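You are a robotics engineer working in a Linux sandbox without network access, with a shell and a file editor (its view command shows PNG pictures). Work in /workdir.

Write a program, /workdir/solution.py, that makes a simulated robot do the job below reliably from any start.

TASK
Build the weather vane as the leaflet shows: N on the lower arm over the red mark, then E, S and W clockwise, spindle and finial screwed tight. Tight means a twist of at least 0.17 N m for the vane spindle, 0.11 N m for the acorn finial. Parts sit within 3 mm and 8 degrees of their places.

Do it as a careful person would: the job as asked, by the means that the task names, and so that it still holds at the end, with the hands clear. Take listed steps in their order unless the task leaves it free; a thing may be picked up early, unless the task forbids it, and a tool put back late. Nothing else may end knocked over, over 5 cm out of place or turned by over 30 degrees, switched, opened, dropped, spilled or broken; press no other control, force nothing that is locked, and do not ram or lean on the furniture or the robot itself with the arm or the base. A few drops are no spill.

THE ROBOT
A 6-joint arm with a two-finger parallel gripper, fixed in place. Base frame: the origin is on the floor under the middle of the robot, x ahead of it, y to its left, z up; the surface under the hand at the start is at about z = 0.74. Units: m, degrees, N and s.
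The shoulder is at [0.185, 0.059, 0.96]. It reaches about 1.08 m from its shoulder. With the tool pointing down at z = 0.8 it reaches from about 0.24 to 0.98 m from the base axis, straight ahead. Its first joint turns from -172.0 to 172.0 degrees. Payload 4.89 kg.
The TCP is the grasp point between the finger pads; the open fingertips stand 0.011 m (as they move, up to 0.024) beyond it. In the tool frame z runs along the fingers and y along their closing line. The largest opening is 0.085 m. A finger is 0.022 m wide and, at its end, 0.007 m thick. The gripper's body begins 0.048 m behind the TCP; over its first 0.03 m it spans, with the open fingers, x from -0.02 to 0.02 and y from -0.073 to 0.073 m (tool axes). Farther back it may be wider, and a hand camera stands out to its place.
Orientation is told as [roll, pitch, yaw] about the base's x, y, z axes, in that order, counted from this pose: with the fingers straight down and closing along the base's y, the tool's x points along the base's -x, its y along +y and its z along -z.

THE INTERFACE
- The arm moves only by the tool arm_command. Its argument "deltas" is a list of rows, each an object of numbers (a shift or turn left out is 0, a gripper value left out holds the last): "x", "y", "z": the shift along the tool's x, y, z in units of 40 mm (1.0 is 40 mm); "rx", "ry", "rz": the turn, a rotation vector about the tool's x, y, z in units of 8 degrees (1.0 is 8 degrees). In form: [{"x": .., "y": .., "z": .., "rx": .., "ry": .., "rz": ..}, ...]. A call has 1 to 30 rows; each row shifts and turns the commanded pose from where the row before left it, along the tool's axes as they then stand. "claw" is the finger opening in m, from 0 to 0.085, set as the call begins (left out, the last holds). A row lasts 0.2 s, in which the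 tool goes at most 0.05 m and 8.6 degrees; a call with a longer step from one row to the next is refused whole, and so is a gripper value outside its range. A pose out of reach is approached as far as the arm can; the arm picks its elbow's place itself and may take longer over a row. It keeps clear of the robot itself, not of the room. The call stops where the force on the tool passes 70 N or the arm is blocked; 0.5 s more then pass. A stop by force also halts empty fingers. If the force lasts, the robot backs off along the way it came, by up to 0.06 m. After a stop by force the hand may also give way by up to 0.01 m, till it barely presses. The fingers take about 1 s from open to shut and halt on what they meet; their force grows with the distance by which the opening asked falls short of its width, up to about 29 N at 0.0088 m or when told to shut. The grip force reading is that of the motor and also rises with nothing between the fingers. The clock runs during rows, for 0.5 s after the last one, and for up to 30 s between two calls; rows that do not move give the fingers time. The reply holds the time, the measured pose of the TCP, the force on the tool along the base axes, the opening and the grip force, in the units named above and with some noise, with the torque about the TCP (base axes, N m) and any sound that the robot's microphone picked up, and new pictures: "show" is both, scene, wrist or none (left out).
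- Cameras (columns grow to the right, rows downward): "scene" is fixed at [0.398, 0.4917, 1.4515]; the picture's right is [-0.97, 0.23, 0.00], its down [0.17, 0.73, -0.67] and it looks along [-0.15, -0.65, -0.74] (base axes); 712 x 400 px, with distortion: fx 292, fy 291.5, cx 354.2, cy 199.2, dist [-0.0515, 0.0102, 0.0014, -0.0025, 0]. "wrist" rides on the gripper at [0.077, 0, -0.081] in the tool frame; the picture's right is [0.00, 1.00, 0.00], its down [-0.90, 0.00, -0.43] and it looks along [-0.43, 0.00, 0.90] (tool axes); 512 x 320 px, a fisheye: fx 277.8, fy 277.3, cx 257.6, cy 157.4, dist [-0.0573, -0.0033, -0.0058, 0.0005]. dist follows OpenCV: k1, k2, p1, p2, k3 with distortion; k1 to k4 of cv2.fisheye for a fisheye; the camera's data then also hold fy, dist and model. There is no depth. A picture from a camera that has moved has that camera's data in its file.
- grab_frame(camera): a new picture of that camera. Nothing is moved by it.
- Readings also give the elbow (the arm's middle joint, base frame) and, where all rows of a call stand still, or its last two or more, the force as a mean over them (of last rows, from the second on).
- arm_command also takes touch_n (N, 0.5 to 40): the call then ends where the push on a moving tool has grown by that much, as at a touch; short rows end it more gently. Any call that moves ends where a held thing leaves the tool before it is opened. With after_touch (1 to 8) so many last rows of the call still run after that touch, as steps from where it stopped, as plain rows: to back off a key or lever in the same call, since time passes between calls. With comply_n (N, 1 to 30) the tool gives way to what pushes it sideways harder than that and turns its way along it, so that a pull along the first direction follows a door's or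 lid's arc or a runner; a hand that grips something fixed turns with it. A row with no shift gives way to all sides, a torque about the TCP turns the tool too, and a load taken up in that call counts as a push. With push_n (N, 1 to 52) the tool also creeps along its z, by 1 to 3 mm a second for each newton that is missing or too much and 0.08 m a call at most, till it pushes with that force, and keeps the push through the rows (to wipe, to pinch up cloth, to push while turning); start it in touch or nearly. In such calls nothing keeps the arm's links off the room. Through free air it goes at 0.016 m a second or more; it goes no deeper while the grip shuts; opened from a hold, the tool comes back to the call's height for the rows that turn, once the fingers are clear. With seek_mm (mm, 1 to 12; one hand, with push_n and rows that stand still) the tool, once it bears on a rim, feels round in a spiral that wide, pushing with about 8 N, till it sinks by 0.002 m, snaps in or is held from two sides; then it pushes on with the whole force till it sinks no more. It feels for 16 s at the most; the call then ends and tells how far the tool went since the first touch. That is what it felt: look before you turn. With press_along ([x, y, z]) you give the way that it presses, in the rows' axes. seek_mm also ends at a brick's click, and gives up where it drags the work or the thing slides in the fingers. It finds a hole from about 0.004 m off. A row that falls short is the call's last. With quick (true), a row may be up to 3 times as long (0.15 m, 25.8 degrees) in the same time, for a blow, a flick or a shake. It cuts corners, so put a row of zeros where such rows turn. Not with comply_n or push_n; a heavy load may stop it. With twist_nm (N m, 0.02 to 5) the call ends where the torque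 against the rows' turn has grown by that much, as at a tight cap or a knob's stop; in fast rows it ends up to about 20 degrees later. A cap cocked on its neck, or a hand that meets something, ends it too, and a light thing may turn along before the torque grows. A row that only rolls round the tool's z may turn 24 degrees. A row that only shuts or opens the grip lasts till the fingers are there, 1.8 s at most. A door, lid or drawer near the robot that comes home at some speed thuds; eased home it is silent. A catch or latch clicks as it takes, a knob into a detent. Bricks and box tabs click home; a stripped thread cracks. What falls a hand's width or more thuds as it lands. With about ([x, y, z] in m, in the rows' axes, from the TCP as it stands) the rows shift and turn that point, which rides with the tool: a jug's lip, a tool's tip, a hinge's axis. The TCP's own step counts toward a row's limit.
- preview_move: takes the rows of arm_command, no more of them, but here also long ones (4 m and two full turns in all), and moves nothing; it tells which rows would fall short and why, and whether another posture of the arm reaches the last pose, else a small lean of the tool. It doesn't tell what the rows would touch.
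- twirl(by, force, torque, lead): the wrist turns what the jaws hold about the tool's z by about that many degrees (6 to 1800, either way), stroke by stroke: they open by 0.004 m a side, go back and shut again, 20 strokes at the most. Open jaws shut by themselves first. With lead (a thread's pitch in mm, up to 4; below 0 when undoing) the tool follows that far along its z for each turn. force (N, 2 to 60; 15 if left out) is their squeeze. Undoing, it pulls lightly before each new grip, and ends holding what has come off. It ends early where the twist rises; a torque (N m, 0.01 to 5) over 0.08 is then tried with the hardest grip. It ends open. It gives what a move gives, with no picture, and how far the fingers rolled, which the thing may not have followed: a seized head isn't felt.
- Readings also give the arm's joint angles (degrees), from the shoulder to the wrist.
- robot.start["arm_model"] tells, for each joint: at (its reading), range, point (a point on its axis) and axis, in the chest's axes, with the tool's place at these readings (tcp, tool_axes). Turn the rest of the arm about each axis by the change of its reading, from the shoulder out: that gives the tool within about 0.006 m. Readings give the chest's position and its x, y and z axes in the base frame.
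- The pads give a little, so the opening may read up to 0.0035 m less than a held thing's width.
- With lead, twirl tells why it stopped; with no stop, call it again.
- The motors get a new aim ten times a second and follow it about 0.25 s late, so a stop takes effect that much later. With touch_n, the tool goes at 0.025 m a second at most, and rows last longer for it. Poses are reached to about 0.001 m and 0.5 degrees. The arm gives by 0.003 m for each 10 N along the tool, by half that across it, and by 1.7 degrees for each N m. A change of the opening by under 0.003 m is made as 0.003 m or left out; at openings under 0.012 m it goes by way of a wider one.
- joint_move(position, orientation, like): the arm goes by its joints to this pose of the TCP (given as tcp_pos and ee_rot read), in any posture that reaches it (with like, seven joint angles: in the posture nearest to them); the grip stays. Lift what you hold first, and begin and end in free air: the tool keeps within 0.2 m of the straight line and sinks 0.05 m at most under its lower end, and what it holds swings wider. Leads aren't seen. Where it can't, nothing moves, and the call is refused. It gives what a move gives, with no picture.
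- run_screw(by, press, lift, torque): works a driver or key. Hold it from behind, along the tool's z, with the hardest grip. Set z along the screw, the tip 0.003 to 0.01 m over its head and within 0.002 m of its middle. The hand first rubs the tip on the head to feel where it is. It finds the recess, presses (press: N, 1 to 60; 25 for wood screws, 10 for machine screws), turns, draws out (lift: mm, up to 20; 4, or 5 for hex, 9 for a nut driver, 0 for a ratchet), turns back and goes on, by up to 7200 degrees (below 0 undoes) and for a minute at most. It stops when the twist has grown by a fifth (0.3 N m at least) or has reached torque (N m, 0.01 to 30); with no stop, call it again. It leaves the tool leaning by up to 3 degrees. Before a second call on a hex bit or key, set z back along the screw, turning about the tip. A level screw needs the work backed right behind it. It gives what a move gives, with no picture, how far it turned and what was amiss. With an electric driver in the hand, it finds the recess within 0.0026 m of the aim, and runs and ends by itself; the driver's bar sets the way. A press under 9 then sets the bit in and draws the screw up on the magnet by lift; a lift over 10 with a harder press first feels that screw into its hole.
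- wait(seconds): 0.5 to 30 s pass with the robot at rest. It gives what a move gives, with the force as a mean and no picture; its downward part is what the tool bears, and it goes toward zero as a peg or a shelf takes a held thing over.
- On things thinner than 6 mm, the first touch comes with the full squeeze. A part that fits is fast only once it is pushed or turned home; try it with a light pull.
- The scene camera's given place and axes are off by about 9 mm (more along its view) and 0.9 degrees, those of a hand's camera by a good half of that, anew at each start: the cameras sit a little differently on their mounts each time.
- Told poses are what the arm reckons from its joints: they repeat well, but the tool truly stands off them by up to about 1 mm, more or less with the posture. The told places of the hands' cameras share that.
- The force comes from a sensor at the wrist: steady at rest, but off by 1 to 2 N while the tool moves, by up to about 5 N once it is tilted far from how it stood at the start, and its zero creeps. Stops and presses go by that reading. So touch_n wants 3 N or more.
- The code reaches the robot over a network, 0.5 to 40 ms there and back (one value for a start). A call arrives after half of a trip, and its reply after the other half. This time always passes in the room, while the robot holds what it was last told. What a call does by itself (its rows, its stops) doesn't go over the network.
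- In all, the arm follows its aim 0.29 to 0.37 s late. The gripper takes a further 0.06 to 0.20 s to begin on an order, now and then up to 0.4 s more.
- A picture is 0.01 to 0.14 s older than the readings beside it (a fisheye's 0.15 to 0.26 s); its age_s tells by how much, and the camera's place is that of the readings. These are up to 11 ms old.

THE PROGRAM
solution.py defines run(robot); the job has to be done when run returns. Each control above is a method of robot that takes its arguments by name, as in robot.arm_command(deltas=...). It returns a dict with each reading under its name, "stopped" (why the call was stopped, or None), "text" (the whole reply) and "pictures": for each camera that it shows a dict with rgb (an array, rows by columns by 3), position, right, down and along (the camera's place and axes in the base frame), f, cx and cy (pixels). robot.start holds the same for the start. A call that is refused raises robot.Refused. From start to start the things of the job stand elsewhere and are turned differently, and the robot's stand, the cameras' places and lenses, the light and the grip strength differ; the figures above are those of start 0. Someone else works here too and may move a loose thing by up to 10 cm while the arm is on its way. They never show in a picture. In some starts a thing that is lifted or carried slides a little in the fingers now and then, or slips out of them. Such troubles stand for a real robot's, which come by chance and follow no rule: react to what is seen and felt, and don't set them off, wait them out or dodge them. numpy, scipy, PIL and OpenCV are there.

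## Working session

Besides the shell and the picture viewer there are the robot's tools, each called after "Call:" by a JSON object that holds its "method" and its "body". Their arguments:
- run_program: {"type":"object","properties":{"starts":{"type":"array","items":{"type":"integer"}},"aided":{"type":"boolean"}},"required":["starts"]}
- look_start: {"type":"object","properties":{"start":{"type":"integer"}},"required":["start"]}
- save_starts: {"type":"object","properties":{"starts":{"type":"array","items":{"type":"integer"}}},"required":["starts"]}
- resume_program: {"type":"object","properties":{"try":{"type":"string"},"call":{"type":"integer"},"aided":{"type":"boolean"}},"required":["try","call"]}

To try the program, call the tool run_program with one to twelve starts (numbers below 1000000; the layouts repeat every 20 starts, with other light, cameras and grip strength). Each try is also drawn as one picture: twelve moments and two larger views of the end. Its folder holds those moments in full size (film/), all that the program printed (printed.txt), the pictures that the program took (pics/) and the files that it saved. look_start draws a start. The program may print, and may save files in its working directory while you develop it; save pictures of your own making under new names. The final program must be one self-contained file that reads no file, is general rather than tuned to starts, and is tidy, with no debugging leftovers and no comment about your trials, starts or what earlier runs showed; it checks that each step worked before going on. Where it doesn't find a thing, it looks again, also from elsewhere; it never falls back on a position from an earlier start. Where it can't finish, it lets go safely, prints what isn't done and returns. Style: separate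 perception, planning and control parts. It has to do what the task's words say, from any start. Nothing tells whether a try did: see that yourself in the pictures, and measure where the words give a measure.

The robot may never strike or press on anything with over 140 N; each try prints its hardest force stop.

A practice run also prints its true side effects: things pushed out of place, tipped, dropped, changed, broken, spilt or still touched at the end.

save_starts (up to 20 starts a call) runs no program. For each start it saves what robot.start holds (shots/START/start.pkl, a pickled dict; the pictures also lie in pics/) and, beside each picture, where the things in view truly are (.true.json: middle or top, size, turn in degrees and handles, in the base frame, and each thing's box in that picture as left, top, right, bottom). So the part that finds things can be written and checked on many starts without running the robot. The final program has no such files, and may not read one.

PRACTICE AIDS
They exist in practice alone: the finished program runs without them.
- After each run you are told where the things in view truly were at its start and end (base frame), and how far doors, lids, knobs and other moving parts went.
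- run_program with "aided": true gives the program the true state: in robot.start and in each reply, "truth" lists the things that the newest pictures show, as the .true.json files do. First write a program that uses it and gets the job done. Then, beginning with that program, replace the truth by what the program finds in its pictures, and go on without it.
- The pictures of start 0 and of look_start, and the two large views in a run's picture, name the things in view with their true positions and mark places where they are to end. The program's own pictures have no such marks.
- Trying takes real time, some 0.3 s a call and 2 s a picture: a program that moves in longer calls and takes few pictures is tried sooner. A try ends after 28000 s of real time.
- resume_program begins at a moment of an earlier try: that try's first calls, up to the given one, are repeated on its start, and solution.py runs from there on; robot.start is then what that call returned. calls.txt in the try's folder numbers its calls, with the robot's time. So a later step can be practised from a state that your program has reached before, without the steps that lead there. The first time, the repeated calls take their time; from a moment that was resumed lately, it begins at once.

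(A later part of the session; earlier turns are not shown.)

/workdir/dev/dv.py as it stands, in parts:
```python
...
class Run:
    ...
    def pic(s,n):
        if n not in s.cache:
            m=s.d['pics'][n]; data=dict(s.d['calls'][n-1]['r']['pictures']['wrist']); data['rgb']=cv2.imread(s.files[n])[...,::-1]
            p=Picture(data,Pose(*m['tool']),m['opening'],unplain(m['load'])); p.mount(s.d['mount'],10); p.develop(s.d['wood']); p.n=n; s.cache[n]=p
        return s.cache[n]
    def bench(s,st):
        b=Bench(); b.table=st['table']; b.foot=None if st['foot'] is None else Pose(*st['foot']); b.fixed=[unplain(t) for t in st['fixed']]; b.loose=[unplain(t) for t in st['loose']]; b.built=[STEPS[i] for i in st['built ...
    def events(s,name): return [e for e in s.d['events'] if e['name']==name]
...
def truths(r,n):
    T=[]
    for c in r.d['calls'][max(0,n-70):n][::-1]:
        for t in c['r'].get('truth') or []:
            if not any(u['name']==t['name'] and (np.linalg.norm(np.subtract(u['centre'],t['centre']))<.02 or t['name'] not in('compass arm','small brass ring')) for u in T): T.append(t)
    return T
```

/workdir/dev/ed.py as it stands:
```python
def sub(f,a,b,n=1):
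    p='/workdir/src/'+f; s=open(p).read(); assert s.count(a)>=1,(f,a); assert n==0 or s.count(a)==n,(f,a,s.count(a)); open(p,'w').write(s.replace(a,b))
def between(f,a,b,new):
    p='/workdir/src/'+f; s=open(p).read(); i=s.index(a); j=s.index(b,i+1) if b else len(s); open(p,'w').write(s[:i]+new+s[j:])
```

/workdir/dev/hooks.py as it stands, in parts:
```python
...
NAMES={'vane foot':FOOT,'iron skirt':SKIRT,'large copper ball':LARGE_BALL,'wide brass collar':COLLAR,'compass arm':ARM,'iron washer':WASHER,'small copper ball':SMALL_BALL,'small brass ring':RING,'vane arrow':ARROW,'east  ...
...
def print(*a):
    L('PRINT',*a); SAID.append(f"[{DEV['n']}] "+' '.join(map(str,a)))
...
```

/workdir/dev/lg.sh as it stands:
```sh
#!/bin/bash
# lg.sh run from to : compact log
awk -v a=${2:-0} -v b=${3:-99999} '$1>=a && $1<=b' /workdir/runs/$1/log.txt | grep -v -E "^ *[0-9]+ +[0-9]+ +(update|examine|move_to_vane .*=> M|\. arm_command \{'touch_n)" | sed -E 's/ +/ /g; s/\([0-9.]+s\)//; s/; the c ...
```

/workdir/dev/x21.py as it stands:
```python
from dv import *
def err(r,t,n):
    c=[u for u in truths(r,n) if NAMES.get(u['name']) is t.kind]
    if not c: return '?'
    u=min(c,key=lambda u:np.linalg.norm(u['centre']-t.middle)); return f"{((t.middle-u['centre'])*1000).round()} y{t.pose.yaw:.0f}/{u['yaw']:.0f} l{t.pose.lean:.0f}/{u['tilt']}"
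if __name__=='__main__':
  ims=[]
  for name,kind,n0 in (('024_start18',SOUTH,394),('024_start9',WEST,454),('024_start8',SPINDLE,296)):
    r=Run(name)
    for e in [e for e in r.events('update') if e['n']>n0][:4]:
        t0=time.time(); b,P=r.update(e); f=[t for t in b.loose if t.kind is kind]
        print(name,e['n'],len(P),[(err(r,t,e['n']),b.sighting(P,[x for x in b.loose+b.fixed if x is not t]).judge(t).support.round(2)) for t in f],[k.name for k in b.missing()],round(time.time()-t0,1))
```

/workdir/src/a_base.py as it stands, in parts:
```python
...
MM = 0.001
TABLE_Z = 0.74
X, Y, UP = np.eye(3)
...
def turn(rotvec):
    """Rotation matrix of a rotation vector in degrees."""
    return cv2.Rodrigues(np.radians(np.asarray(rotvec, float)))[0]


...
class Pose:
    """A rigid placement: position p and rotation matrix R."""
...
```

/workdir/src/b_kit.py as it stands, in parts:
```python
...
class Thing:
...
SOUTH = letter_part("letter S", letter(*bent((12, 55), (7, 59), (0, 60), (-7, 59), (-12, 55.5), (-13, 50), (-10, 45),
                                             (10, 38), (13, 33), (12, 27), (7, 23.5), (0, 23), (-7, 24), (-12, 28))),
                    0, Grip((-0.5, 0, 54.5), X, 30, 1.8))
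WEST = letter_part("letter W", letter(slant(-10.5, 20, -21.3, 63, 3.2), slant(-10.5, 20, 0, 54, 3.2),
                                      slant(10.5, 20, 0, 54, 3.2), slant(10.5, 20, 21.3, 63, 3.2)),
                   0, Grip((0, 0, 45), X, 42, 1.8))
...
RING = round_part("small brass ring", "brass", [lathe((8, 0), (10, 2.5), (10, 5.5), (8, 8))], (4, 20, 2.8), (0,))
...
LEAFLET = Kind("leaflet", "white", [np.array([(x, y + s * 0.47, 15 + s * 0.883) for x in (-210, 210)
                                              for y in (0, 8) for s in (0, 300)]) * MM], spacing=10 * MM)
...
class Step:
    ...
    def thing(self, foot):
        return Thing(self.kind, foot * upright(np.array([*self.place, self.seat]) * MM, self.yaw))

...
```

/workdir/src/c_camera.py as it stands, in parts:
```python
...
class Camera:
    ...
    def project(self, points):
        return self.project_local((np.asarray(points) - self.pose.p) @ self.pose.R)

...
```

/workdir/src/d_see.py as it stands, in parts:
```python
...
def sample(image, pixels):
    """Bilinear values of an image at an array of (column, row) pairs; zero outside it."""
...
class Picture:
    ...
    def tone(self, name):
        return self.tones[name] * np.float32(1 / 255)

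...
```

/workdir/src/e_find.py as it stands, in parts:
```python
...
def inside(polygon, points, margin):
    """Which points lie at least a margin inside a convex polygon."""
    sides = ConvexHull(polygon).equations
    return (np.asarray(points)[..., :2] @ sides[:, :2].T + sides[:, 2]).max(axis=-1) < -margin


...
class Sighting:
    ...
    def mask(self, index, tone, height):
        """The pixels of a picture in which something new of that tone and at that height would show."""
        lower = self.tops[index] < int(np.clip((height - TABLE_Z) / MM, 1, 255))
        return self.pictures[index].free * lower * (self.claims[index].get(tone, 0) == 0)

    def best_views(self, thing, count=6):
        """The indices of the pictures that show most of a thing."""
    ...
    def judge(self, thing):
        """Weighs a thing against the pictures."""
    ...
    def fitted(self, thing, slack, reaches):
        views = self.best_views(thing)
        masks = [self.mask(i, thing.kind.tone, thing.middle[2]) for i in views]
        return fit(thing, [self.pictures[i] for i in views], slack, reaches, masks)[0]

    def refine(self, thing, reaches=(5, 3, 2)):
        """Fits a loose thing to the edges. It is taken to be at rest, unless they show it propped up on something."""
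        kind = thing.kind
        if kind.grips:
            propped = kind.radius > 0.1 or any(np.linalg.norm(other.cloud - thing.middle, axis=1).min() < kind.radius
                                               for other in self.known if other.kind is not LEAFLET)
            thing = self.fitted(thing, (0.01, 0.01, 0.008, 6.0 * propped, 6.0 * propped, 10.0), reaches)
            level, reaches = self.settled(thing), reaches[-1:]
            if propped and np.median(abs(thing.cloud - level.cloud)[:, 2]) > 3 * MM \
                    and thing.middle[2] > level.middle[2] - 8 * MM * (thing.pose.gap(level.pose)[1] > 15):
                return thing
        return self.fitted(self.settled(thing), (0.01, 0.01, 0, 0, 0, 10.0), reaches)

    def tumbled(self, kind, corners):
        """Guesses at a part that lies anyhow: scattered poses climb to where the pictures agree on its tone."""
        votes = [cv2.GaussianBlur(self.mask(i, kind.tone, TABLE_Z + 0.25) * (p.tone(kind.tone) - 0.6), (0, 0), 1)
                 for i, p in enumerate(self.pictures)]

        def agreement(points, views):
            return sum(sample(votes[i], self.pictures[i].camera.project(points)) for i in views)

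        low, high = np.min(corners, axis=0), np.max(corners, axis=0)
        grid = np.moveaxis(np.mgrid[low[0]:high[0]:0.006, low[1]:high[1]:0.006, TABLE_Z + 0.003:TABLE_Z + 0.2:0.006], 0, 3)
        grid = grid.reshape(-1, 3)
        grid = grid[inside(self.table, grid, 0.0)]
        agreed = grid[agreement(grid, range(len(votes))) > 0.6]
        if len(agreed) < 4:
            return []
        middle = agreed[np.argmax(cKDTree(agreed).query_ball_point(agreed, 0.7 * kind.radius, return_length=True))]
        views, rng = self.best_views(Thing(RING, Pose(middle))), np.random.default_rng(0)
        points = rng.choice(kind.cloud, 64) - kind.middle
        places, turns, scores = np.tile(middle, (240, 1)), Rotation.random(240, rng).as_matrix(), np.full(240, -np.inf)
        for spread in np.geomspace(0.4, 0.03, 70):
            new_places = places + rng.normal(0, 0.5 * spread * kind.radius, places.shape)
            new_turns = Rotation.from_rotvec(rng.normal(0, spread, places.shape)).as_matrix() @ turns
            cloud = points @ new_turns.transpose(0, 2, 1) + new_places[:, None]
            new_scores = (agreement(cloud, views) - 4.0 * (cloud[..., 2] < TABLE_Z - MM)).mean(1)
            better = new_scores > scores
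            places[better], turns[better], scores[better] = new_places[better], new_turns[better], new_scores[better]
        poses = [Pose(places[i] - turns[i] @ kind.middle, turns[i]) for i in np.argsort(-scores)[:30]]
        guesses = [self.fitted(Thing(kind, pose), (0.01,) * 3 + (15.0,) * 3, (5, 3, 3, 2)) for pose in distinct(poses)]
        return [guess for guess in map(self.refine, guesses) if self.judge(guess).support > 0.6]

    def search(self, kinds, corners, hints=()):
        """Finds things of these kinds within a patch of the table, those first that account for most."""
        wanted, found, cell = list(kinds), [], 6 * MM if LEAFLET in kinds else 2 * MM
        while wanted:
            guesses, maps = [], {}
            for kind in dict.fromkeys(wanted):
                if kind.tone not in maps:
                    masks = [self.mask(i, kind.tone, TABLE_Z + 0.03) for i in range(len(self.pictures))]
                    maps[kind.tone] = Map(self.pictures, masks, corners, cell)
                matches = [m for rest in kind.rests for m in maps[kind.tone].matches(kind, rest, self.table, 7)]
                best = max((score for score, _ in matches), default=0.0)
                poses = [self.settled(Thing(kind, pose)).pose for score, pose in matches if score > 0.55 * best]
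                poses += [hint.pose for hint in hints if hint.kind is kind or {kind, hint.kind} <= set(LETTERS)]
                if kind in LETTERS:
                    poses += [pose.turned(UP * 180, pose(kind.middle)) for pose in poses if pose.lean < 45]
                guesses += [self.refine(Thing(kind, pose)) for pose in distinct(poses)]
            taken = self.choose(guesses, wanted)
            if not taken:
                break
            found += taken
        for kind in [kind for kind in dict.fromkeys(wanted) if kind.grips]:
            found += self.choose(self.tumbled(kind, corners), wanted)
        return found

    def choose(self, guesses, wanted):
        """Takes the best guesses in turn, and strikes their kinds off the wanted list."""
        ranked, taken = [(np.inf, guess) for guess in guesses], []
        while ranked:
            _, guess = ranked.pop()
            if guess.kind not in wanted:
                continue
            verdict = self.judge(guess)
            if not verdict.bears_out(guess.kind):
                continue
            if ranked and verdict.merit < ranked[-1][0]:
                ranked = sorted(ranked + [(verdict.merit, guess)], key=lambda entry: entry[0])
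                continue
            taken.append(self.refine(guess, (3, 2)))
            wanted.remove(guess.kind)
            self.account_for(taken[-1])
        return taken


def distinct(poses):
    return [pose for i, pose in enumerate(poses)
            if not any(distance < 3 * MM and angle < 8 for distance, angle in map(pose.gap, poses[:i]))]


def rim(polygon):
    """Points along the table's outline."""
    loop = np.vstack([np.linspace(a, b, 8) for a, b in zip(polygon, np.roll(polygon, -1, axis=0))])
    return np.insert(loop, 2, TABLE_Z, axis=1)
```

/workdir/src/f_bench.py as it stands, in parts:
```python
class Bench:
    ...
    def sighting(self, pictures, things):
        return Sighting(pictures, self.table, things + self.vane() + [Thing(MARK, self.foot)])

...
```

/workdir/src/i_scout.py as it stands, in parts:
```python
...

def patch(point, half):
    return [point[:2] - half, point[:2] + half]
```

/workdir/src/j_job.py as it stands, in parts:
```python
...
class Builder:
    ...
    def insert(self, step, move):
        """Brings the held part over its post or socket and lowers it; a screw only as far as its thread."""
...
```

```bash
cd /workdir && dev/lg.sh 024_start18 394 470 170 | grep -v -E "track_foot" | head -24; echo;  dev/lg.sh 024_start8 296 350 170 | grep -v -E "track_foot" | head -14
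```

```text
 394 953 . {'claw': 0.0} [0.4019, -0.2647, 0.9084] w 0.0 F [-0.4, 0.4, 1.0] 
 394 953 PRINT The letter S: the letter S left the fingers.
 394 953 recover letter S
 396 957 look_around [0.402, -0.265, 0.908]
 402 966 found letter S@[413, -246, 12]y-44l90<err[3.5, -0.8, -11.0] y-49 l49>
 402 966 complete letter S
 406 977 look_around [0.413, -0.246, 0.752]
 412 990 found letter S@[413, -246, 11]y-47l90<err[3.5, -1.4, -12.1] y-49 l49>
 416 1000 look_around [0.413, -0.246, 0.751]
 422 1013 found letter S@[413, -246, 10]y135l90<err[3.7, -1.3, -12.7] y-49 l49>
 426 1023 look_around [0.413, -0.246, 0.75]
 432 1036 found letter S@[412, -246, 9]y-44l90<err[3.3, -0.8, -13.9] y-49 l49>
 436 1046 look_around [0.412, -0.246, 0.749]
 442 1059 look_around [0.439, -0.399, 0.74] [[0.25 -80 25] [0.25 0 25] [0.25 80 25]]
 448 1075 look_around [0.439, -0.399, 0.74]
 454 1089 found letter S@[419, -231, 27]y147l90<err[9.8, 14.3, 4.0] y-49 l49>
 458 1100 look_around [0.419, -0.231, 0.767]
 464 1113 found letter S@[412, -246, 9]y-46l90<err[3.4, -1.4, -14.1] y-49 l49>
 468 1123 look_around [0.412, -0.246, 0.749]

 296 660 . {'claw': 0.0} [0.5381, -0.4586, 0.944] w 0.0 F [0.0, -0.2, -0.1] 
 296 660 PRINT The spindle: the spindle left the fingers.
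 296 660 recover spindle
 298 663 look_around [0.538, -0.459, 0.944]
 304 674 found spindle@[304, -555, 12]y-99l90<err[-235.3, -95.6, -53.0] y-112 l0>
 304 674 complete spindle
 308 685 search_plate spindle [pic306 pic308] => [] 
 308 685 look_around [0.304, -0.555, 0.752]
 314 697 search_plate spindle [pic310 pic312 pic314] => [] 
 314 697 look_around [0.585, -0.408, 0.74] [[0.25 -80 25] [0.25 0 25] [0.25 80 25]]
 320 710 found spindle@[354, -592, 17]y5l90<err[-185.0, -132.9, -47.9] y-112 l0>
 324 722 search_plate spindle [pic322 pic324] => [] 
 324 722 look_around [0.354, -0.592, 0.757]
 330 734 search_plate spindle [pic326 pic328 pic330] => [] 
```

```bash
cd /workdir && cat > dev/x22.py <<'E'
from x21 import *
for name,kind,n0 in (('024_start18',SOUTH,394),('024_start9',WEST,454)):
    r=Run(name)
    for e in [e for e in r.events('update') if e['n']>n0][:3]:
        b=r.bench(e['state']); P=[r.pic(n) for n in e['args'][0]]; S=b.sighting(P,[t for t in b.fixed+b.loose if t.kind is not kind])
        t0=time.time(); G=S.tumbled(kind,e['args'][1]); t0=time.time()-t0
        G=sorted([(S.judge(g),g) for g in G],key=lambda p:-p[0].merit)
        print(name,e['n'],len(P),len(G),round(t0,1))
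        for v,g in G[:3]: print('   ',err(r,g,e['n']),f'm{v.merit*1e4:.1f} s{v.support:.2f} c{v.contrast:.2f}')
        u=[u for u in truths(r,e['n']) if NAMES.get(u['name']) is kind][0]
        for s in (1,-1):
            R=turn(UP*u['yaw'])@turn(X*s*u['tilt']); g=Thing(kind,Pose(u['centre']-R@kind.middle,R)); g=S.fitted(g,(.01,)*3+(15,)*3,(5,3,3,2)); v=S.judge(g)
            print('  T',err(r,g,e['n']),f'm{v.merit*1e4:.1f} s{v.support:.2f} c{v.contrast:.2f}')
E
cd dev; OMP_NUM_THREADS=1 python x22.py
```

```text
024_start18 402 3 2 1.2
    [-3. -5. -3.] y88/-49 l158/49 m10.0 s0.73 c0.86
    [-2. -5. -3.] y88/-49 l158/49 m9.9 s0.72 c0.86
  T [  1.  -3. -16.] y-55/-49 l33/49 m4.7 s0.36 c0.74
  T [-2. -3.  1.] y-49/-49 l39/49 m12.9 s0.94 c0.86
024_start18 406 2 4 0.9
    [-0. -1. -1.] y-49/-49 l48/49 m7.7 s0.84 c0.92
    [-0. -1. -1.] y-48/-49 l50/49 m7.1 s0.78 c0.91
    [ 0. -1. -1.] y-45/-49 l48/49 m6.9 s0.76 c0.93
  T [-2. -2. -0.] y-45/-49 l34/49 m0.8 s0.27 c0.42
  T [-2. -1.  1.] y-49/-49 l42/49 m8.7 s0.96 c0.93
024_start18 412 3 1 1.1
    [-1. -5. -3.] y81/-49 l157/49 m9.0 s0.65 c0.86
  T [  1.  -3. -21.] y-67/-49 l33/49 m6.2 s0.46 c0.76
  T [-1. -2.  1.] y-50/-49 l41/49 m13.7 s0.97 c0.88
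024_start9 462 3 11 1.4
    [-0. -1.  0.] y45/-135 l1/0 m4.2 s0.81 c0.56
    [-0. -1.  1.] y45/-135 l1/0 m4.2 s0.81 c0.55
    [-0. -1.  1.] y45/-135 l1/0 m4.2 s0.81 c0.55
  T [-0. -1.  0.] y-135/-135 l1/0 m4.2 s0.81 c0.56
  T [-0. -1.  0.] y-135/-135 l1/0 m4.2 s0.81 c0.56
024_start9 468 3 4 0.8
    [-6. -6. 15.] y-90/-135 l94/0 m2.1 s0.75 c0.26
    [ 8. 10. 12.] y-134/-135 l76/0 m2.0 s0.66 c0.60
    [20. 15.  9.] y-113/-135 l104/0 m1.9 s0.62 c0.37
  T [1. 0. 2.] y-136/-135 l2/0 m2.7 s0.92 c0.39
  T [1. 0. 2.] y-136/-135 l2/0 m2.7 s0.92 c0.39
024_start9 474 3 0 0.1
  T [-0. -0.  1.] y-135/-135 l1/0 m1.6 s0.66 c0.44
  T [-0. -0.  1.] y-135/-135 l1/0 m1.6 s0.66 c0.44
```

```bash
cd /workdir && python - <<'E'
import sys; sys.path.insert(0,'dev')
from ed import *
between('e_find.py','    def tumbled(','    def search(','''    def tumbled(self, kind, corners):
        """Guesses at a part that lies anyhow, where the pictures agree on most of its tone that is not accounted for."""
        votes = [cv2.GaussianBlur(self.mask(i, kind.tone, TABLE_Z + 0.25) * (p.tone(kind.tone) - 0.5), (0, 0), 1)
                 for i, p in enumerate(self.pictures)]
        (x0, y0), (x1, y1) = np.min(corners, axis=0), np.max(corners, axis=0)
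        grid = np.mgrid[x0:x1:0.006, y0:y1:0.006, TABLE_Z + 0.003:TABLE_Z + 0.2:0.006].reshape(3, -1).T
        grid = grid[inside(self.table, grid, 0.0)]
        grid = grid[sum(sample(vote, p.camera.project(grid)) for vote, p in zip(votes, self.pictures)) > 0.75]
        if len(grid) < 4:
            return []
        middle = grid[np.argmax(cKDTree(grid).query_ball_point(grid, 0.7 * kind.radius, return_length=True))]
        views = [(self.pictures[i].camera, votes[i]) for i in self.best_views(Thing(RING, Pose(middle)))]
        guesses = [self.fitted(Thing(kind, pose), (0.01,) * 3 + (15.0,) * 3, (5, 3, 3, 2))
                   for pose in distinct(climb(kind, middle, views)[:40])]
        return [guess for guess in map(self.refine, guesses) if self.judge(guess).support > 0.7]

''')
sub('e_find.py','''def distinct(poses):''','''def climb(kind, middle, views, count=400):
    """Scatters poses about a point and lets each climb until it covers the most votes; gives them, best first."""
    rng = np.random.default_rng(0)
    points = rng.choice(kind.cloud, 80) - kind.middle
    places, turns, scores = np.tile(middle, (count, 1)), Rotation.random(count, rng).as_matrix(), np.full(count, -np.inf)
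    for spread in np.geomspace(0.3, 0.03, 70):
        new_places = places + rng.normal(0, 0.5 * spread * kind.radius, places.shape)
        new_turns = Rotation.from_rotvec(rng.normal(0, spread, places.shape)).as_matrix() @ turns
        cloud, new_scores = points @ new_turns.transpose(0, 2, 1) + new_places[:, None], 0.0
        for camera, votes in views:
            pixels = camera.project(cloud)
            offsets = pixels - pixels.mean(1, keepdims=True)
            area = np.sqrt(np.linalg.det(offsets.transpose(0, 2, 1) @ offsets))
            new_scores += area * (sample(votes, pixels) + 0.25 - (cloud[..., 2] < TABLE_Z - MM)).mean(1)
        better = new_scores > scores
        places[better], turns[better], scores[better] = new_places[better], new_turns[better], new_scores[better]
    return [Pose(places[i] - turns[i] @ kind.middle, turns[i]) for i in np.argsort(-scores)]


def distinct(poses):''')
E
cd dev; OMP_NUM_THREADS=1 python x22.py | grep -v "  T"
```

```text
024_start18 402 3 1 1.7
    [ 2.  0. -4.] y-40/-49 l54/49 m10.5 s0.76 c0.86
024_start18 406 2 1 0.9
    [ 0. -1. -2.] y-45/-49 l47/49 m7.3 s0.78 c0.93
024_start18 412 3 1 1.8
    [ 2. -1. -7.] y-46/-49 l55/49 m11.2 s0.80 c0.86
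024_start9 462 3 1 1.8
    [-0. -1.  0.] y-135/-135 l1/0 m4.2 s0.81 c0.55
024_start9 468 3 1 1.3
    [1. 0. 2.] y44/-135 l2/0 m2.7 s0.92 c0.39
024_start9 474 3 0 1.4
```

```bash
cd /workdir && python - <<'E'
import sys; sys.path.insert(0,'dev')
from ed import *
sub('e_find.py','''        guesses = [self.fitted(Thing(kind, pose), (0.01,) * 3 + (15.0,) * 3, (5, 3, 3, 2))
                   for pose in distinct(climb(kind, middle, views)[:40])]
''','''        guesses = [self.fitted(Thing(kind, pose), (0.01,) * 3 + (20.0,) * 3, (5, 4, 3, 3, 2, 2))
                   for pose in distinct(climb(kind, middle, views)[:120])[:12]]
''')
sub('e_find.py','''            propped = kind.radius > 0.1 or any(np.linalg.norm(other.cloud - thing.middle, axis=1).min() < kind.radius
                                               for other in self.known if other.kind is not LEAFLET)
''','''            propped = kind.radius > 0.1 or self.has_prop(thing)
''')
sub('e_find.py','''    def refine(''','''    def has_prop(self, thing):
        return any(np.linalg.norm(other.cloud - thing.middle, axis=1).min() < thing.kind.radius
                   for other in self.known if other.kind is not LEAFLET)

    def refine(''')
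sub('e_find.py','''            taken.append(self.refine(guess, (3, 2)))
''','''            if guess.kind.grips and verdict.support < 0.7 and self.has_prop(guess):
                rivals = self.tumbled(guess.kind, patch(guess.middle, guess.kind.radius))
                guess = max([guess] + rivals, key=lambda rival: self.judge(rival).merit)
            taken.append(self.refine(guess, (3, 2)))
''')
sub('i_scout.py','''

def patch(point, half):
    return [point[:2] - half, point[:2] + half]
''','')
sub('e_find.py','''def rim(polygon):''','''def patch(point, half):
    return [point[:2] - half, point[:2] + half]


def rim(polygon):''')
E
cd dev; export OMP_NUM_THREADS=1; python x21.py | cut -c1-150; cat x9.py
```

```text
024_start18 402 3 [] ['letter S'] 2.5
024_start18 406 2 [('[ 3. -1. -8.] y-49/-49 l91/49', np.float64(0.61))] [] 1.3
024_start18 412 3 [('[  4.  -1. -13.] y-46/-49 l89/49', np.float64(0.56))] [] 1.8
024_start18 416 2 [('[ 3. -1. -9.] y-49/-49 l93/49', np.float64(0.63))] [] 1.3
024_start9 462 3 [] ['letter W'] 1.3
024_start9 468 3 [] ['letter W'] 1.2
024_start9 474 3 [] ['letter W'] 1.3
024_start9 506 16 [('[-0. -0.  0.] y-136/-135 l0/0', np.float64(0.82))] [] 8.1
024_start8 304 3 [('[-235.  -96.  -53.] y-99/-112 l90/0', np.float64(0.56))] [] 0.3
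024_start8 308 2 [] ['spindle'] 0.2
024_start8 314 3 [] ['spindle'] 0.3
024_start8 320 3 [('[-185. -132.  -49.] y3/-112 l93/0', np.float64(0.63))] [] 0.9
from dv import *
import sys
# replay the first survey of runs, list fixtures + errors
for name in sys.argv[1:]:
    r=Run(name); t=time.time()
    e=r.events('update')[0]
    b,P=r.update(e)
    T=r.truth(e['n'])
    old=r.events('update')[1]['state']
    print(name,f'{time.time()-t:.0f}s','missing',[k.name for k in b.missing()])
    S=b.sighting(P,[t for t in b.fixed if t.kind is LEAFLET])
    for f in b.fixed:
        if f.kind is LEAFLET: continue
        o=[unplain(u) for u in old['fixed'] if u[0]==f.kind.name]
        v=S.judge(f)
        print('   ',f.kind.name,(f.middle*1000).round(),round(f.pose.yaw),'old',(o[0].middle*1000).round() if o else None,f'c{v.contrast:.2f} s{v.support:.2f} m{v.merit*1e3:.1f}')
    print('   ',[x for x in compare(b.loose,T).split(' | ') if '**' in x or '?' in x])
```

```bash
cd /workdir && ls && wc -l src/* && cat build.sh && cat src/a_base.py src/b_kit.py
```

```text
build.sh
dev
pics
runs
sheet.py
shots
solution.py
src
start0
   111 src/a_base.py
   253 src/b_kit.py
    29 src/c_camera.py
   227 src/d_see.py
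   296 src/e_find.py
   134 src/f_bench.py
   412 src/g_plan.py
   146 src/h_hand.py
   164 src/i_scout.py
   401 src/j_job.py
  2173 total
#!/bin/bash
cd /workdir; cat src/[a-z]_*.py > solution.py; for f in "$@"; do cat dev/$f.py >> solution.py; done; python -c "import ast;ast.parse(open('solution.py').read())"; wc -l solution.py
"""Builds the weather vane of the leaflet with a six-joint arm and its hand camera.

The file has five parts: geometry and the kit's shapes, perception, planning, control, and the job itself.
Lengths are in metres and angles in degrees; the kit's drawings are written in millimetres.
"""
from collections import Counter
from contextlib import suppress
from dataclasses import dataclass, replace
from functools import cached_property, lru_cache
from itertools import product

import cv2
import numpy as np
from scipy.spatial import ConvexHull, cKDTree
from scipy.spatial.transform import Rotation

# ======================================================================================================================
# Geometry
# ======================================================================================================================

MM = 0.001
TABLE_Z = 0.74
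X, Y, UP = np.eye(3)
FINGERS_DOWN = np.diag([-1.0, 1.0, -1.0])


def unit(v):
    return v / (np.linalg.norm(v, axis=-1, keepdims=True) + 1e-12)


def wrap(angle):
    return (angle + 180.0) % 360.0 - 180.0


def heading(angle):
    return np.array([np.cos(np.radians(angle)), np.sin(np.radians(angle)), 0.0])


def bearing(v):
    return float(np.degrees(np.arctan2(v[1], v[0])))


def angle_between(a, b):
    return float(np.degrees(np.arccos(np.clip(unit(a) @ unit(b), -1.0, 1.0))))


def turn(rotvec):
    """Rotation matrix of a rotation vector in degrees."""
    return cv2.Rodrigues(np.radians(np.asarray(rotvec, float)))[0]


def rotvec_of(rotation):
    return Rotation.from_matrix(rotation).as_rotvec(degrees=True)


def swing(a, b):
    """Rotation vector of the shortest turn from direction a to direction b."""
    return unit(np.cross(a, b)) * angle_between(a, b)


class Pose:
    """A rigid placement: position p and rotation matrix R."""

    def __init__(self, p=(0.0, 0.0, 0.0), R=None):
        self.p = np.array(p, float)
        self.R = np.eye(3) if R is None else R

    def __mul__(self, other):
        return Pose(self.p + self.R @ other.p, self.R @ other.R)

    def __call__(self, points):
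        return np.asarray(points) @ self.R.T + self.p

    def inverse(self):
        return Pose(-self.R.T @ self.p, self.R.T)

    def shifted(self, shift):
        return Pose(self.p + shift, self.R)

    def raised(self, height):
        return self.shifted(UP * height)

    def turned(self, rotvec, about=None):
        about = self.p if about is None else about
        R = turn(rotvec)
        return Pose(about + R @ (self.p - about), R @ self.R)

    def gap(self, other):
        """Distance and angle to another pose."""
        return float(np.linalg.norm(self.p - other.p)), float(np.linalg.norm(rotvec_of(self.R.T @ other.R)))

    @property
    def yaw(self):
        return bearing(self.R[:, 0])

    @property
    def lean(self):
        return angle_between(self.R[:, 2], UP)


def upright(p, yaw=0.0):
    return Pose(p, turn(UP * yaw))


def quarters(pose):
    return [pose.turned(UP * angle) for angle in (0, 90, 180, 270)]


def hand_rotation(yaw, tilt=0.0):
    """Fingers down, the camera behind them as seen along yaw; a positive tilt swings the fingers away from it."""
    return turn(UP * yaw) @ turn(Y * -tilt) @ FINGERS_DOWN


# ======================================================================================================================
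# The kit: every part is a set of convex pieces, with its origin at the bottom of its hole or tenon and z up as built
# ======================================================================================================================

def lathe(*profile, sides=24):
    """Solid of revolution through (radius, height) pairs."""
    return np.vstack([[heading(a) * r + UP * z for a in np.arange(sides) * 360 / sides] for r, z in profile]) * MM


def block(xs, ys, zs):
    return np.array(list(product(xs, ys, zs)), float) * MM


def plate(outline, thickness):
    """Upright plate with an outline in x and z."""
    return np.array([(x, y, z) for x, z in outline for y in (-thickness / 2, thickness / 2)], float) * MM


def ball(radius, height):
    heights = radius * np.sin(np.linspace(-1, 1, 11) * np.arcsin(height / 2 / radius))
    return lathe(*[(np.sqrt(radius ** 2 - z ** 2), z + height / 2) for z in heights])


def letter(*strokes):
    """A letter on its bar and tenon; each stroke is a convex outline in x and z."""
    return [block((-6, 6), (-3, 3), (0, 16)), block((-17, 17), (-3, 3), (16, 20))] + [plate(s, 6) for s in strokes]


def bar(x0, x1, z0, z1):
    return list(product((x0, x1), (z0, z1)))


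def slant(x0, z0, x1, z1, half):
    return [(x0 - half, z0), (x0 + half, z0), (x1 - half, z1), (x1 + half, z1)]


def bent(*spine):
    """Strokes, 6 mm wide, along a curved line."""
    spine = np.array(spine, float)
    side = unit(np.gradient(spine, axis=0))[:, ::-1] * (3, -3)
    return [np.vstack([spine[i:i + 2] + side[i:i + 2], spine[i:i + 2] - side[i:i + 2]]) for i in range(len(spine) - 1)]


def skin(piece, spacing):
    """Points that cover the surface of a convex piece about evenly."""
    points = []
    for a, b, c in piece[ConvexHull(piece).simplices]:
        n = int(max(np.linalg.norm(b - a), np.linalg.norm(c - a), np.linalg.norm(c - b)) / spacing * 2) + 1
        u, v = np.triu_indices(n + 1)
        points.append(a + np.outer(u, b - a) / n + np.outer(n - v, c - a) / n)
    points = np.vstack([piece] + points)
    return points[np.unique(np.round(points / spacing), axis=0, return_index=True)[1]]


@dataclass(frozen=True)
class Grip:
    """Where the pads take a part (mm): the point between them, their closing line, the width there, and how far the
    fingertips should reach past that point. In a loose grip the part may turn to a smaller width."""
    point: tuple
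    axis: tuple
    width: float
    depth: float
    loose: bool = False


@dataclass(eq=False)
class Kind:
    """A sort of part. Its rests are the turns about its x axis in which it can lie on the table, its tips those from
    which it falls to a more upright rest. Its handles are grips that only serve to drag it. Its last pieces may be
    polished, and then mirror what is around them."""
    name: str
    tone: str
    pieces: list
    grips: tuple = ()
    rests: tuple = (0,)
    tips: tuple = ()
    handles: tuple = ()
    round: bool = False
    polished: int = 0
    spacing: float = 3 * MM

    @cached_property
    def cloud(self):
        return np.vstack([skin(piece, self.spacing) for piece in self.pieces])

    @cached_property
    def corners(self):
        return np.vstack(self.pieces)

    @cached_property
    def middle(self):
        return (self.corners.min(0) + self.corners.max(0)) / 2

    @cached_property
    def radius(self):
        return float(np.linalg.norm(self.corners - self.middle, axis=1).max())

    def resting(self, rest, place=(0.0, 0.0), yaw=0.0):
        """The pose in which the part lies on the table with its middle over the place."""
        R = turn(UP * yaw) @ turn(X * rest)
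        p = np.array([place[0], place[1], 0.0]) - R @ self.middle
        p[2] = TABLE_Z - (self.corners @ R[2]).min()
        return Pose(p, R)


@dataclass(eq=False)
class Thing:
    kind: Kind
    pose: Pose

    @property
    def middle(self):
        return self.pose(self.kind.middle)

    @property
    def cloud(self):
        return self.pose(self.kind.cloud)

    @property
    def bottom(self):
        return float(self.pose(self.kind.corners)[:, 2].min())

    @property
    def rest(self):
        """The rest of its kind that is nearest to how it lies."""
        return min(self.kind.rests, key=lambda rest: angle_between(turn(X * rest)[2], self.pose.R[2]))


def round_part(name, tone, pieces, grip, rests, tips=()):
    height, width, depth = grip
    return Kind(name, tone, pieces, (Grip((0, 0, height), Y, width, depth),), rests, tips, round=True)


def letter_part(name, pieces, aside, *edge_grips):
    """A letter is taken by its faces, off-centre if a pad could wedge between its strokes; lying flat, by its edges."""
    grips = Grip((aside, 0, 48), Y, 6, 12), Grip((0, 0, 18), X, 34, 1.8), *edge_grips
    return Kind(name, "brass", pieces, grips, (0, 90, -90))


PLATE = np.array([heading(quarter + a) * 14 + heading(quarter + 45) * 54 * np.sqrt(2) + UP * z
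                  for quarter in (0, 90, 180, 270) for a in range(0, 91, 18) for z in (0, 12)]) * MM
POST = Kind("post", "iron", [lathe((7.8, 12), (7.8, 92)), block((-5.5, 5.5), (-5.5, 5.5), (92, 106)),
                             lathe((4, 106), (4, 125), sides=12)])
FOOT = Kind("foot", "iron", [PLATE, *POST.pieces], spacing=4 * MM)
MARK = Kind("red mark", "copper", [np.array([(x, y, z) for x, y in ((35, -15.5), (35, 15.5), (65, 0))
                                             for z in (12, 12.3)]) * MM])
SKIRT = round_part("iron skirt", "iron", [lathe((26, 0), (26, 6), (21, 10), (13, 15)), lathe((13, 15), (12.5, 22))],
                   (3.5, 52, 2.3), (0, 180, 130), (45,))
LARGE_BALL = round_part("large copper ball", "copper", [ball(24, 42)], (21, 48, 17), (0, 90))
COLLAR = round_part("wide brass collar", "brass", [lathe((12, 0), (14.5, 4), (14.5, 11), (12, 15))],
                    (7.5, 29, 6), (0, 90))
ARM = Kind("compass arm", "iron", [block((-94, 94), (-11, 11), (0, 8)), block((94, 116), (-8.5, 8.5), (0, 20)),
                                   block((-116, -94), (-8.5, 8.5), (0, 20))],
           (Grip((0, 0, 4), Y, 22, 2.8), Grip((0, 5, 4), UP, 8, 2)), (0, 90, 180), (50, 140),
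           tuple(grip for end in (-1, 1) for grip in (Grip((75 * end, 0, 4), Y, 22, 2.8), Grip((75 * end, 5, 4), UP, 8, 2),
                                                      Grip((105 * end, 0, 19.5), X, 22, 1.5))))
WASHER = round_part("iron washer", "iron", [lathe((15.6, 0), (15.6, 8))], (4, 31, 2.8), (0,))
SPINDLE = Kind("spindle", "iron", [lathe((12, 0), (12, 30)), lathe((4, 30), (4, 98), sides=12),
                                   lathe((3, 98), (3, 107), sides=12)],
               (Grip((0, 0, 51), Y, 8, 11), Grip((0, 0, 20), Y, 24, 7)), (0, 90), round=True, polished=2)
NORTH = letter_part("letter N", letter(bar(-17, -11, 20, 63), bar(11, 17, 20, 63), slant(13.3, 20, -13.3, 63, 3.7)),
                    4, Grip((0, 0, 40), X, 34, 1.8))
EAST = letter_part("letter E", letter(bar(-17, -11, 20, 63), bar(-11, 17, 20, 26), bar(-11, 11.5, 38.5, 44.5),
                                      bar(-11, 17, 57, 63)), 0, Grip((-2.75, 0, 41.5), X, 28.5, 1.8))
SOUTH = letter_part("letter S", letter(*bent((12, 55), (7, 59), (0, 60), (-7, 59), (-12, 55.5), (-13, 50), (-10, 45),
                                             (10, 38), (13, 33), (12, 27), (7, 23.5), (0, 23), (-7, 24), (-12, 28))),
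                    0, Grip((-0.5, 0, 54.5), X, 30, 1.8))
WEST = letter_part("letter W", letter(slant(-10.5, 20, -21.3, 63, 3.2), slant(-10.5, 20, 0, 54, 3.2),
                                      slant(10.5, 20, 0, 54, 3.2), slant(10.5, 20, 21.3, 63, 3.2)),
                   0, Grip((0, 0, 45), X, 42, 1.8))
SMALL_BALL = round_part("small copper ball", "copper", [ball(16, 28)], (14, 32, 11), (0, 90))
RING = round_part("small brass ring", "brass", [lathe((8, 0), (10, 2.5), (10, 5.5), (8, 8))], (4, 20, 2.8), (0,))
ARROW = Kind("vane arrow", "iron",
             [lathe((10, 0), (10, 26)), lathe((3, -100), (3, 108), sides=10) @ turn(Y * 90).T + UP * 13 * MM,
              plate([(107, 1.5), (107, 24.5), (150, 13)], 4),
              plate([(-90, 15), (-50, 15), (-50, 20), (-60, 27), (-80, 27), (-90, 20)], 4),
              plate(bar(-80, -60, 27, 42), 4), plate([(-84, 42), (-54, 42), (-40, 50), (-40, 56), (-107, 56)], 4)],
             (Grip((0, 0, 16), Y, 20, 10), Grip((0, 0, 23), X, 20, 3), Grip((-24, 0, 13), UP, 6, 7),
              Grip((24, 0, 13), UP, 6, 7)), (0, 90, -90),
             handles=(Grip((55, 0, 13), UP, 6, 3), Grip((90, 0, 13), UP, 6, 3), Grip((-66, 0, 33), UP, 46, 1.5)))
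FINIAL = round_part("acorn finial", "brass",
                    [lathe((8, 0), (9, 1.5), (9, 4), (7, 10)),
                     lathe((7, 10), (10, 13), (11.6, 16.5), (12, 20), (11, 24), (8.5, 28.5), (5.5, 32.5)),
                     lathe((5.5, 32.5), (0.7, 41))], (19.5, 24, 7), (0, 83, 115))
LETTERS = (NORTH, SOUTH, EAST, WEST)
RACK = Kind("letter rack", "pale", [block((-140, 140), (-30, 30), (0, 24))], spacing=4 * MM)
RACK_SLOTS = [Pose((x * MM, 0, 9 * MM)) for x in (-105, -35, 35, 105)]
FIXTURES = (RACK,
            Kind("peg block", "pale", [block((-50, 50), (-30, 30), (0, 12)), lathe((4, 12), (4, 32), sides=8)]),
            Kind("cradle", "pale", [block((54, 66), (-50, 50), (0, 12)), block((-66, -54), (-50, 50), (0, 12)),
                                    block((-54, 54), (-12, 12), (0, 4))]))
LEAFLET = Kind("leaflet", "white", [np.array([(x, y + s * 0.47, 15 + s * 0.883) for x in (-210, 210)
                                              for y in (0, 8) for s in (0, 300)]) * MM], spacing=10 * MM)

# The gripper in the tool frame, as boxes (low corner, high corner).
EYE = Pose((0.077, 0.0, -0.081), np.array([(0, 1, 0), (-0.9026, 0, -0.4305), (-0.4305, 0, 0.9026)]).T)
MAX_OPENING = 0.085


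def fingertip(opening):
    """How far the fingertips stand beyond the TCP."""
    return float(np.interp(opening / MM, (0, 12, 25, 40, 55, 70, 85), (23.8, 24.4, 24, 22.4, 19.6, 15.9, 10.5))) * MM


@lru_cache(maxsize=256)
def finger_boxes(opening):
    inner, tip = opening / 2 / MM, fingertip(opening) / MM
    right = np.array([((-11, inner, tip - 8), (11, inner + 7.5, tip)),
                      ((-11, inner, tip - 38), (11, inner + 13, tip - 8)),
                      ((-14, inner + 2, tip - 52), (14, inner + 30, tip - 39)),
                      ((-19, inner + 8, -60), (19, inner * 0.6 + 48, tip - 50))]) * MM
    left = right * (1, -1, 1)
    return np.sort(np.vstack([right, left]), axis=1)


@lru_cache(maxsize=256)
def hand_boxes(opening):
    span, knuckles = 67 + 7 * opening / MAX_OPENING, 78 + 20 * opening / MAX_OPENING
    body = [((-20, -span, -knuckles), (20, span, -48)), ((-20, -44, -107), (20, 44, -78)),
            ((-39, -39, -160), (39, 39, -107)), ((-46, -46, -300), (46, 46, -160))]
    fittings = [((62, -17, -125), (107, 17, -79)), ((39, -8, -137), (70, 8, -108)), ((-61, -22, -129), (-32, 22, -83))]
    return np.vstack([finger_boxes(opening), np.array(body + fittings) * MM])


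@dataclass(frozen=True)
class Step:
    """One part of the leaflet (mm over the table): the height of its seat, the height at which it meets its post or
    socket, where it stands and how it is turned against the red mark, and for a screw the twist that is tight."""
    kind: Kind
    seat: float
    entry: float
    place: tuple = (0, 0)
    yaw: float = 0.0
    tight: float = 0.0

    def thing(self, foot):
        return Thing(self.kind, foot * upright(np.array([*self.place, self.seat]) * MM, self.yaw))

    def goals(self, foot):
        """All poses of the part that look the same."""
        pose = self.thing(foot).pose
        spacing = 15 if self.kind.round else 180 if self.kind is ARM else 360
        return [pose.turned(UP * spin) for spin in range(0, 360, spacing)]


STEPS = (Step(SKIRT, 12, 125), Step(LARGE_BALL, 34, 125), Step(COLLAR, 76, 125),
         Step(ARM, 92, 125), Step(ARM, 100, 125, yaw=90), Step(WASHER, 108, 125), Step(SPINDLE, 116, 125, tight=0.17),
         Step(NORTH, 97, 112, (105, 0)), Step(SOUTH, 97, 112, (-105, 0)),
         Step(EAST, 105, 120, (0, -105), 90), Step(WEST, 105, 120, (0, 105), 90),
         Step(SMALL_BALL, 146, 223), Step(RING, 174, 223), Step(ARROW, 182, 223), Step(RING, 208, 223),
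         Step(FINIAL, 216, 223, tight=0.11))
```

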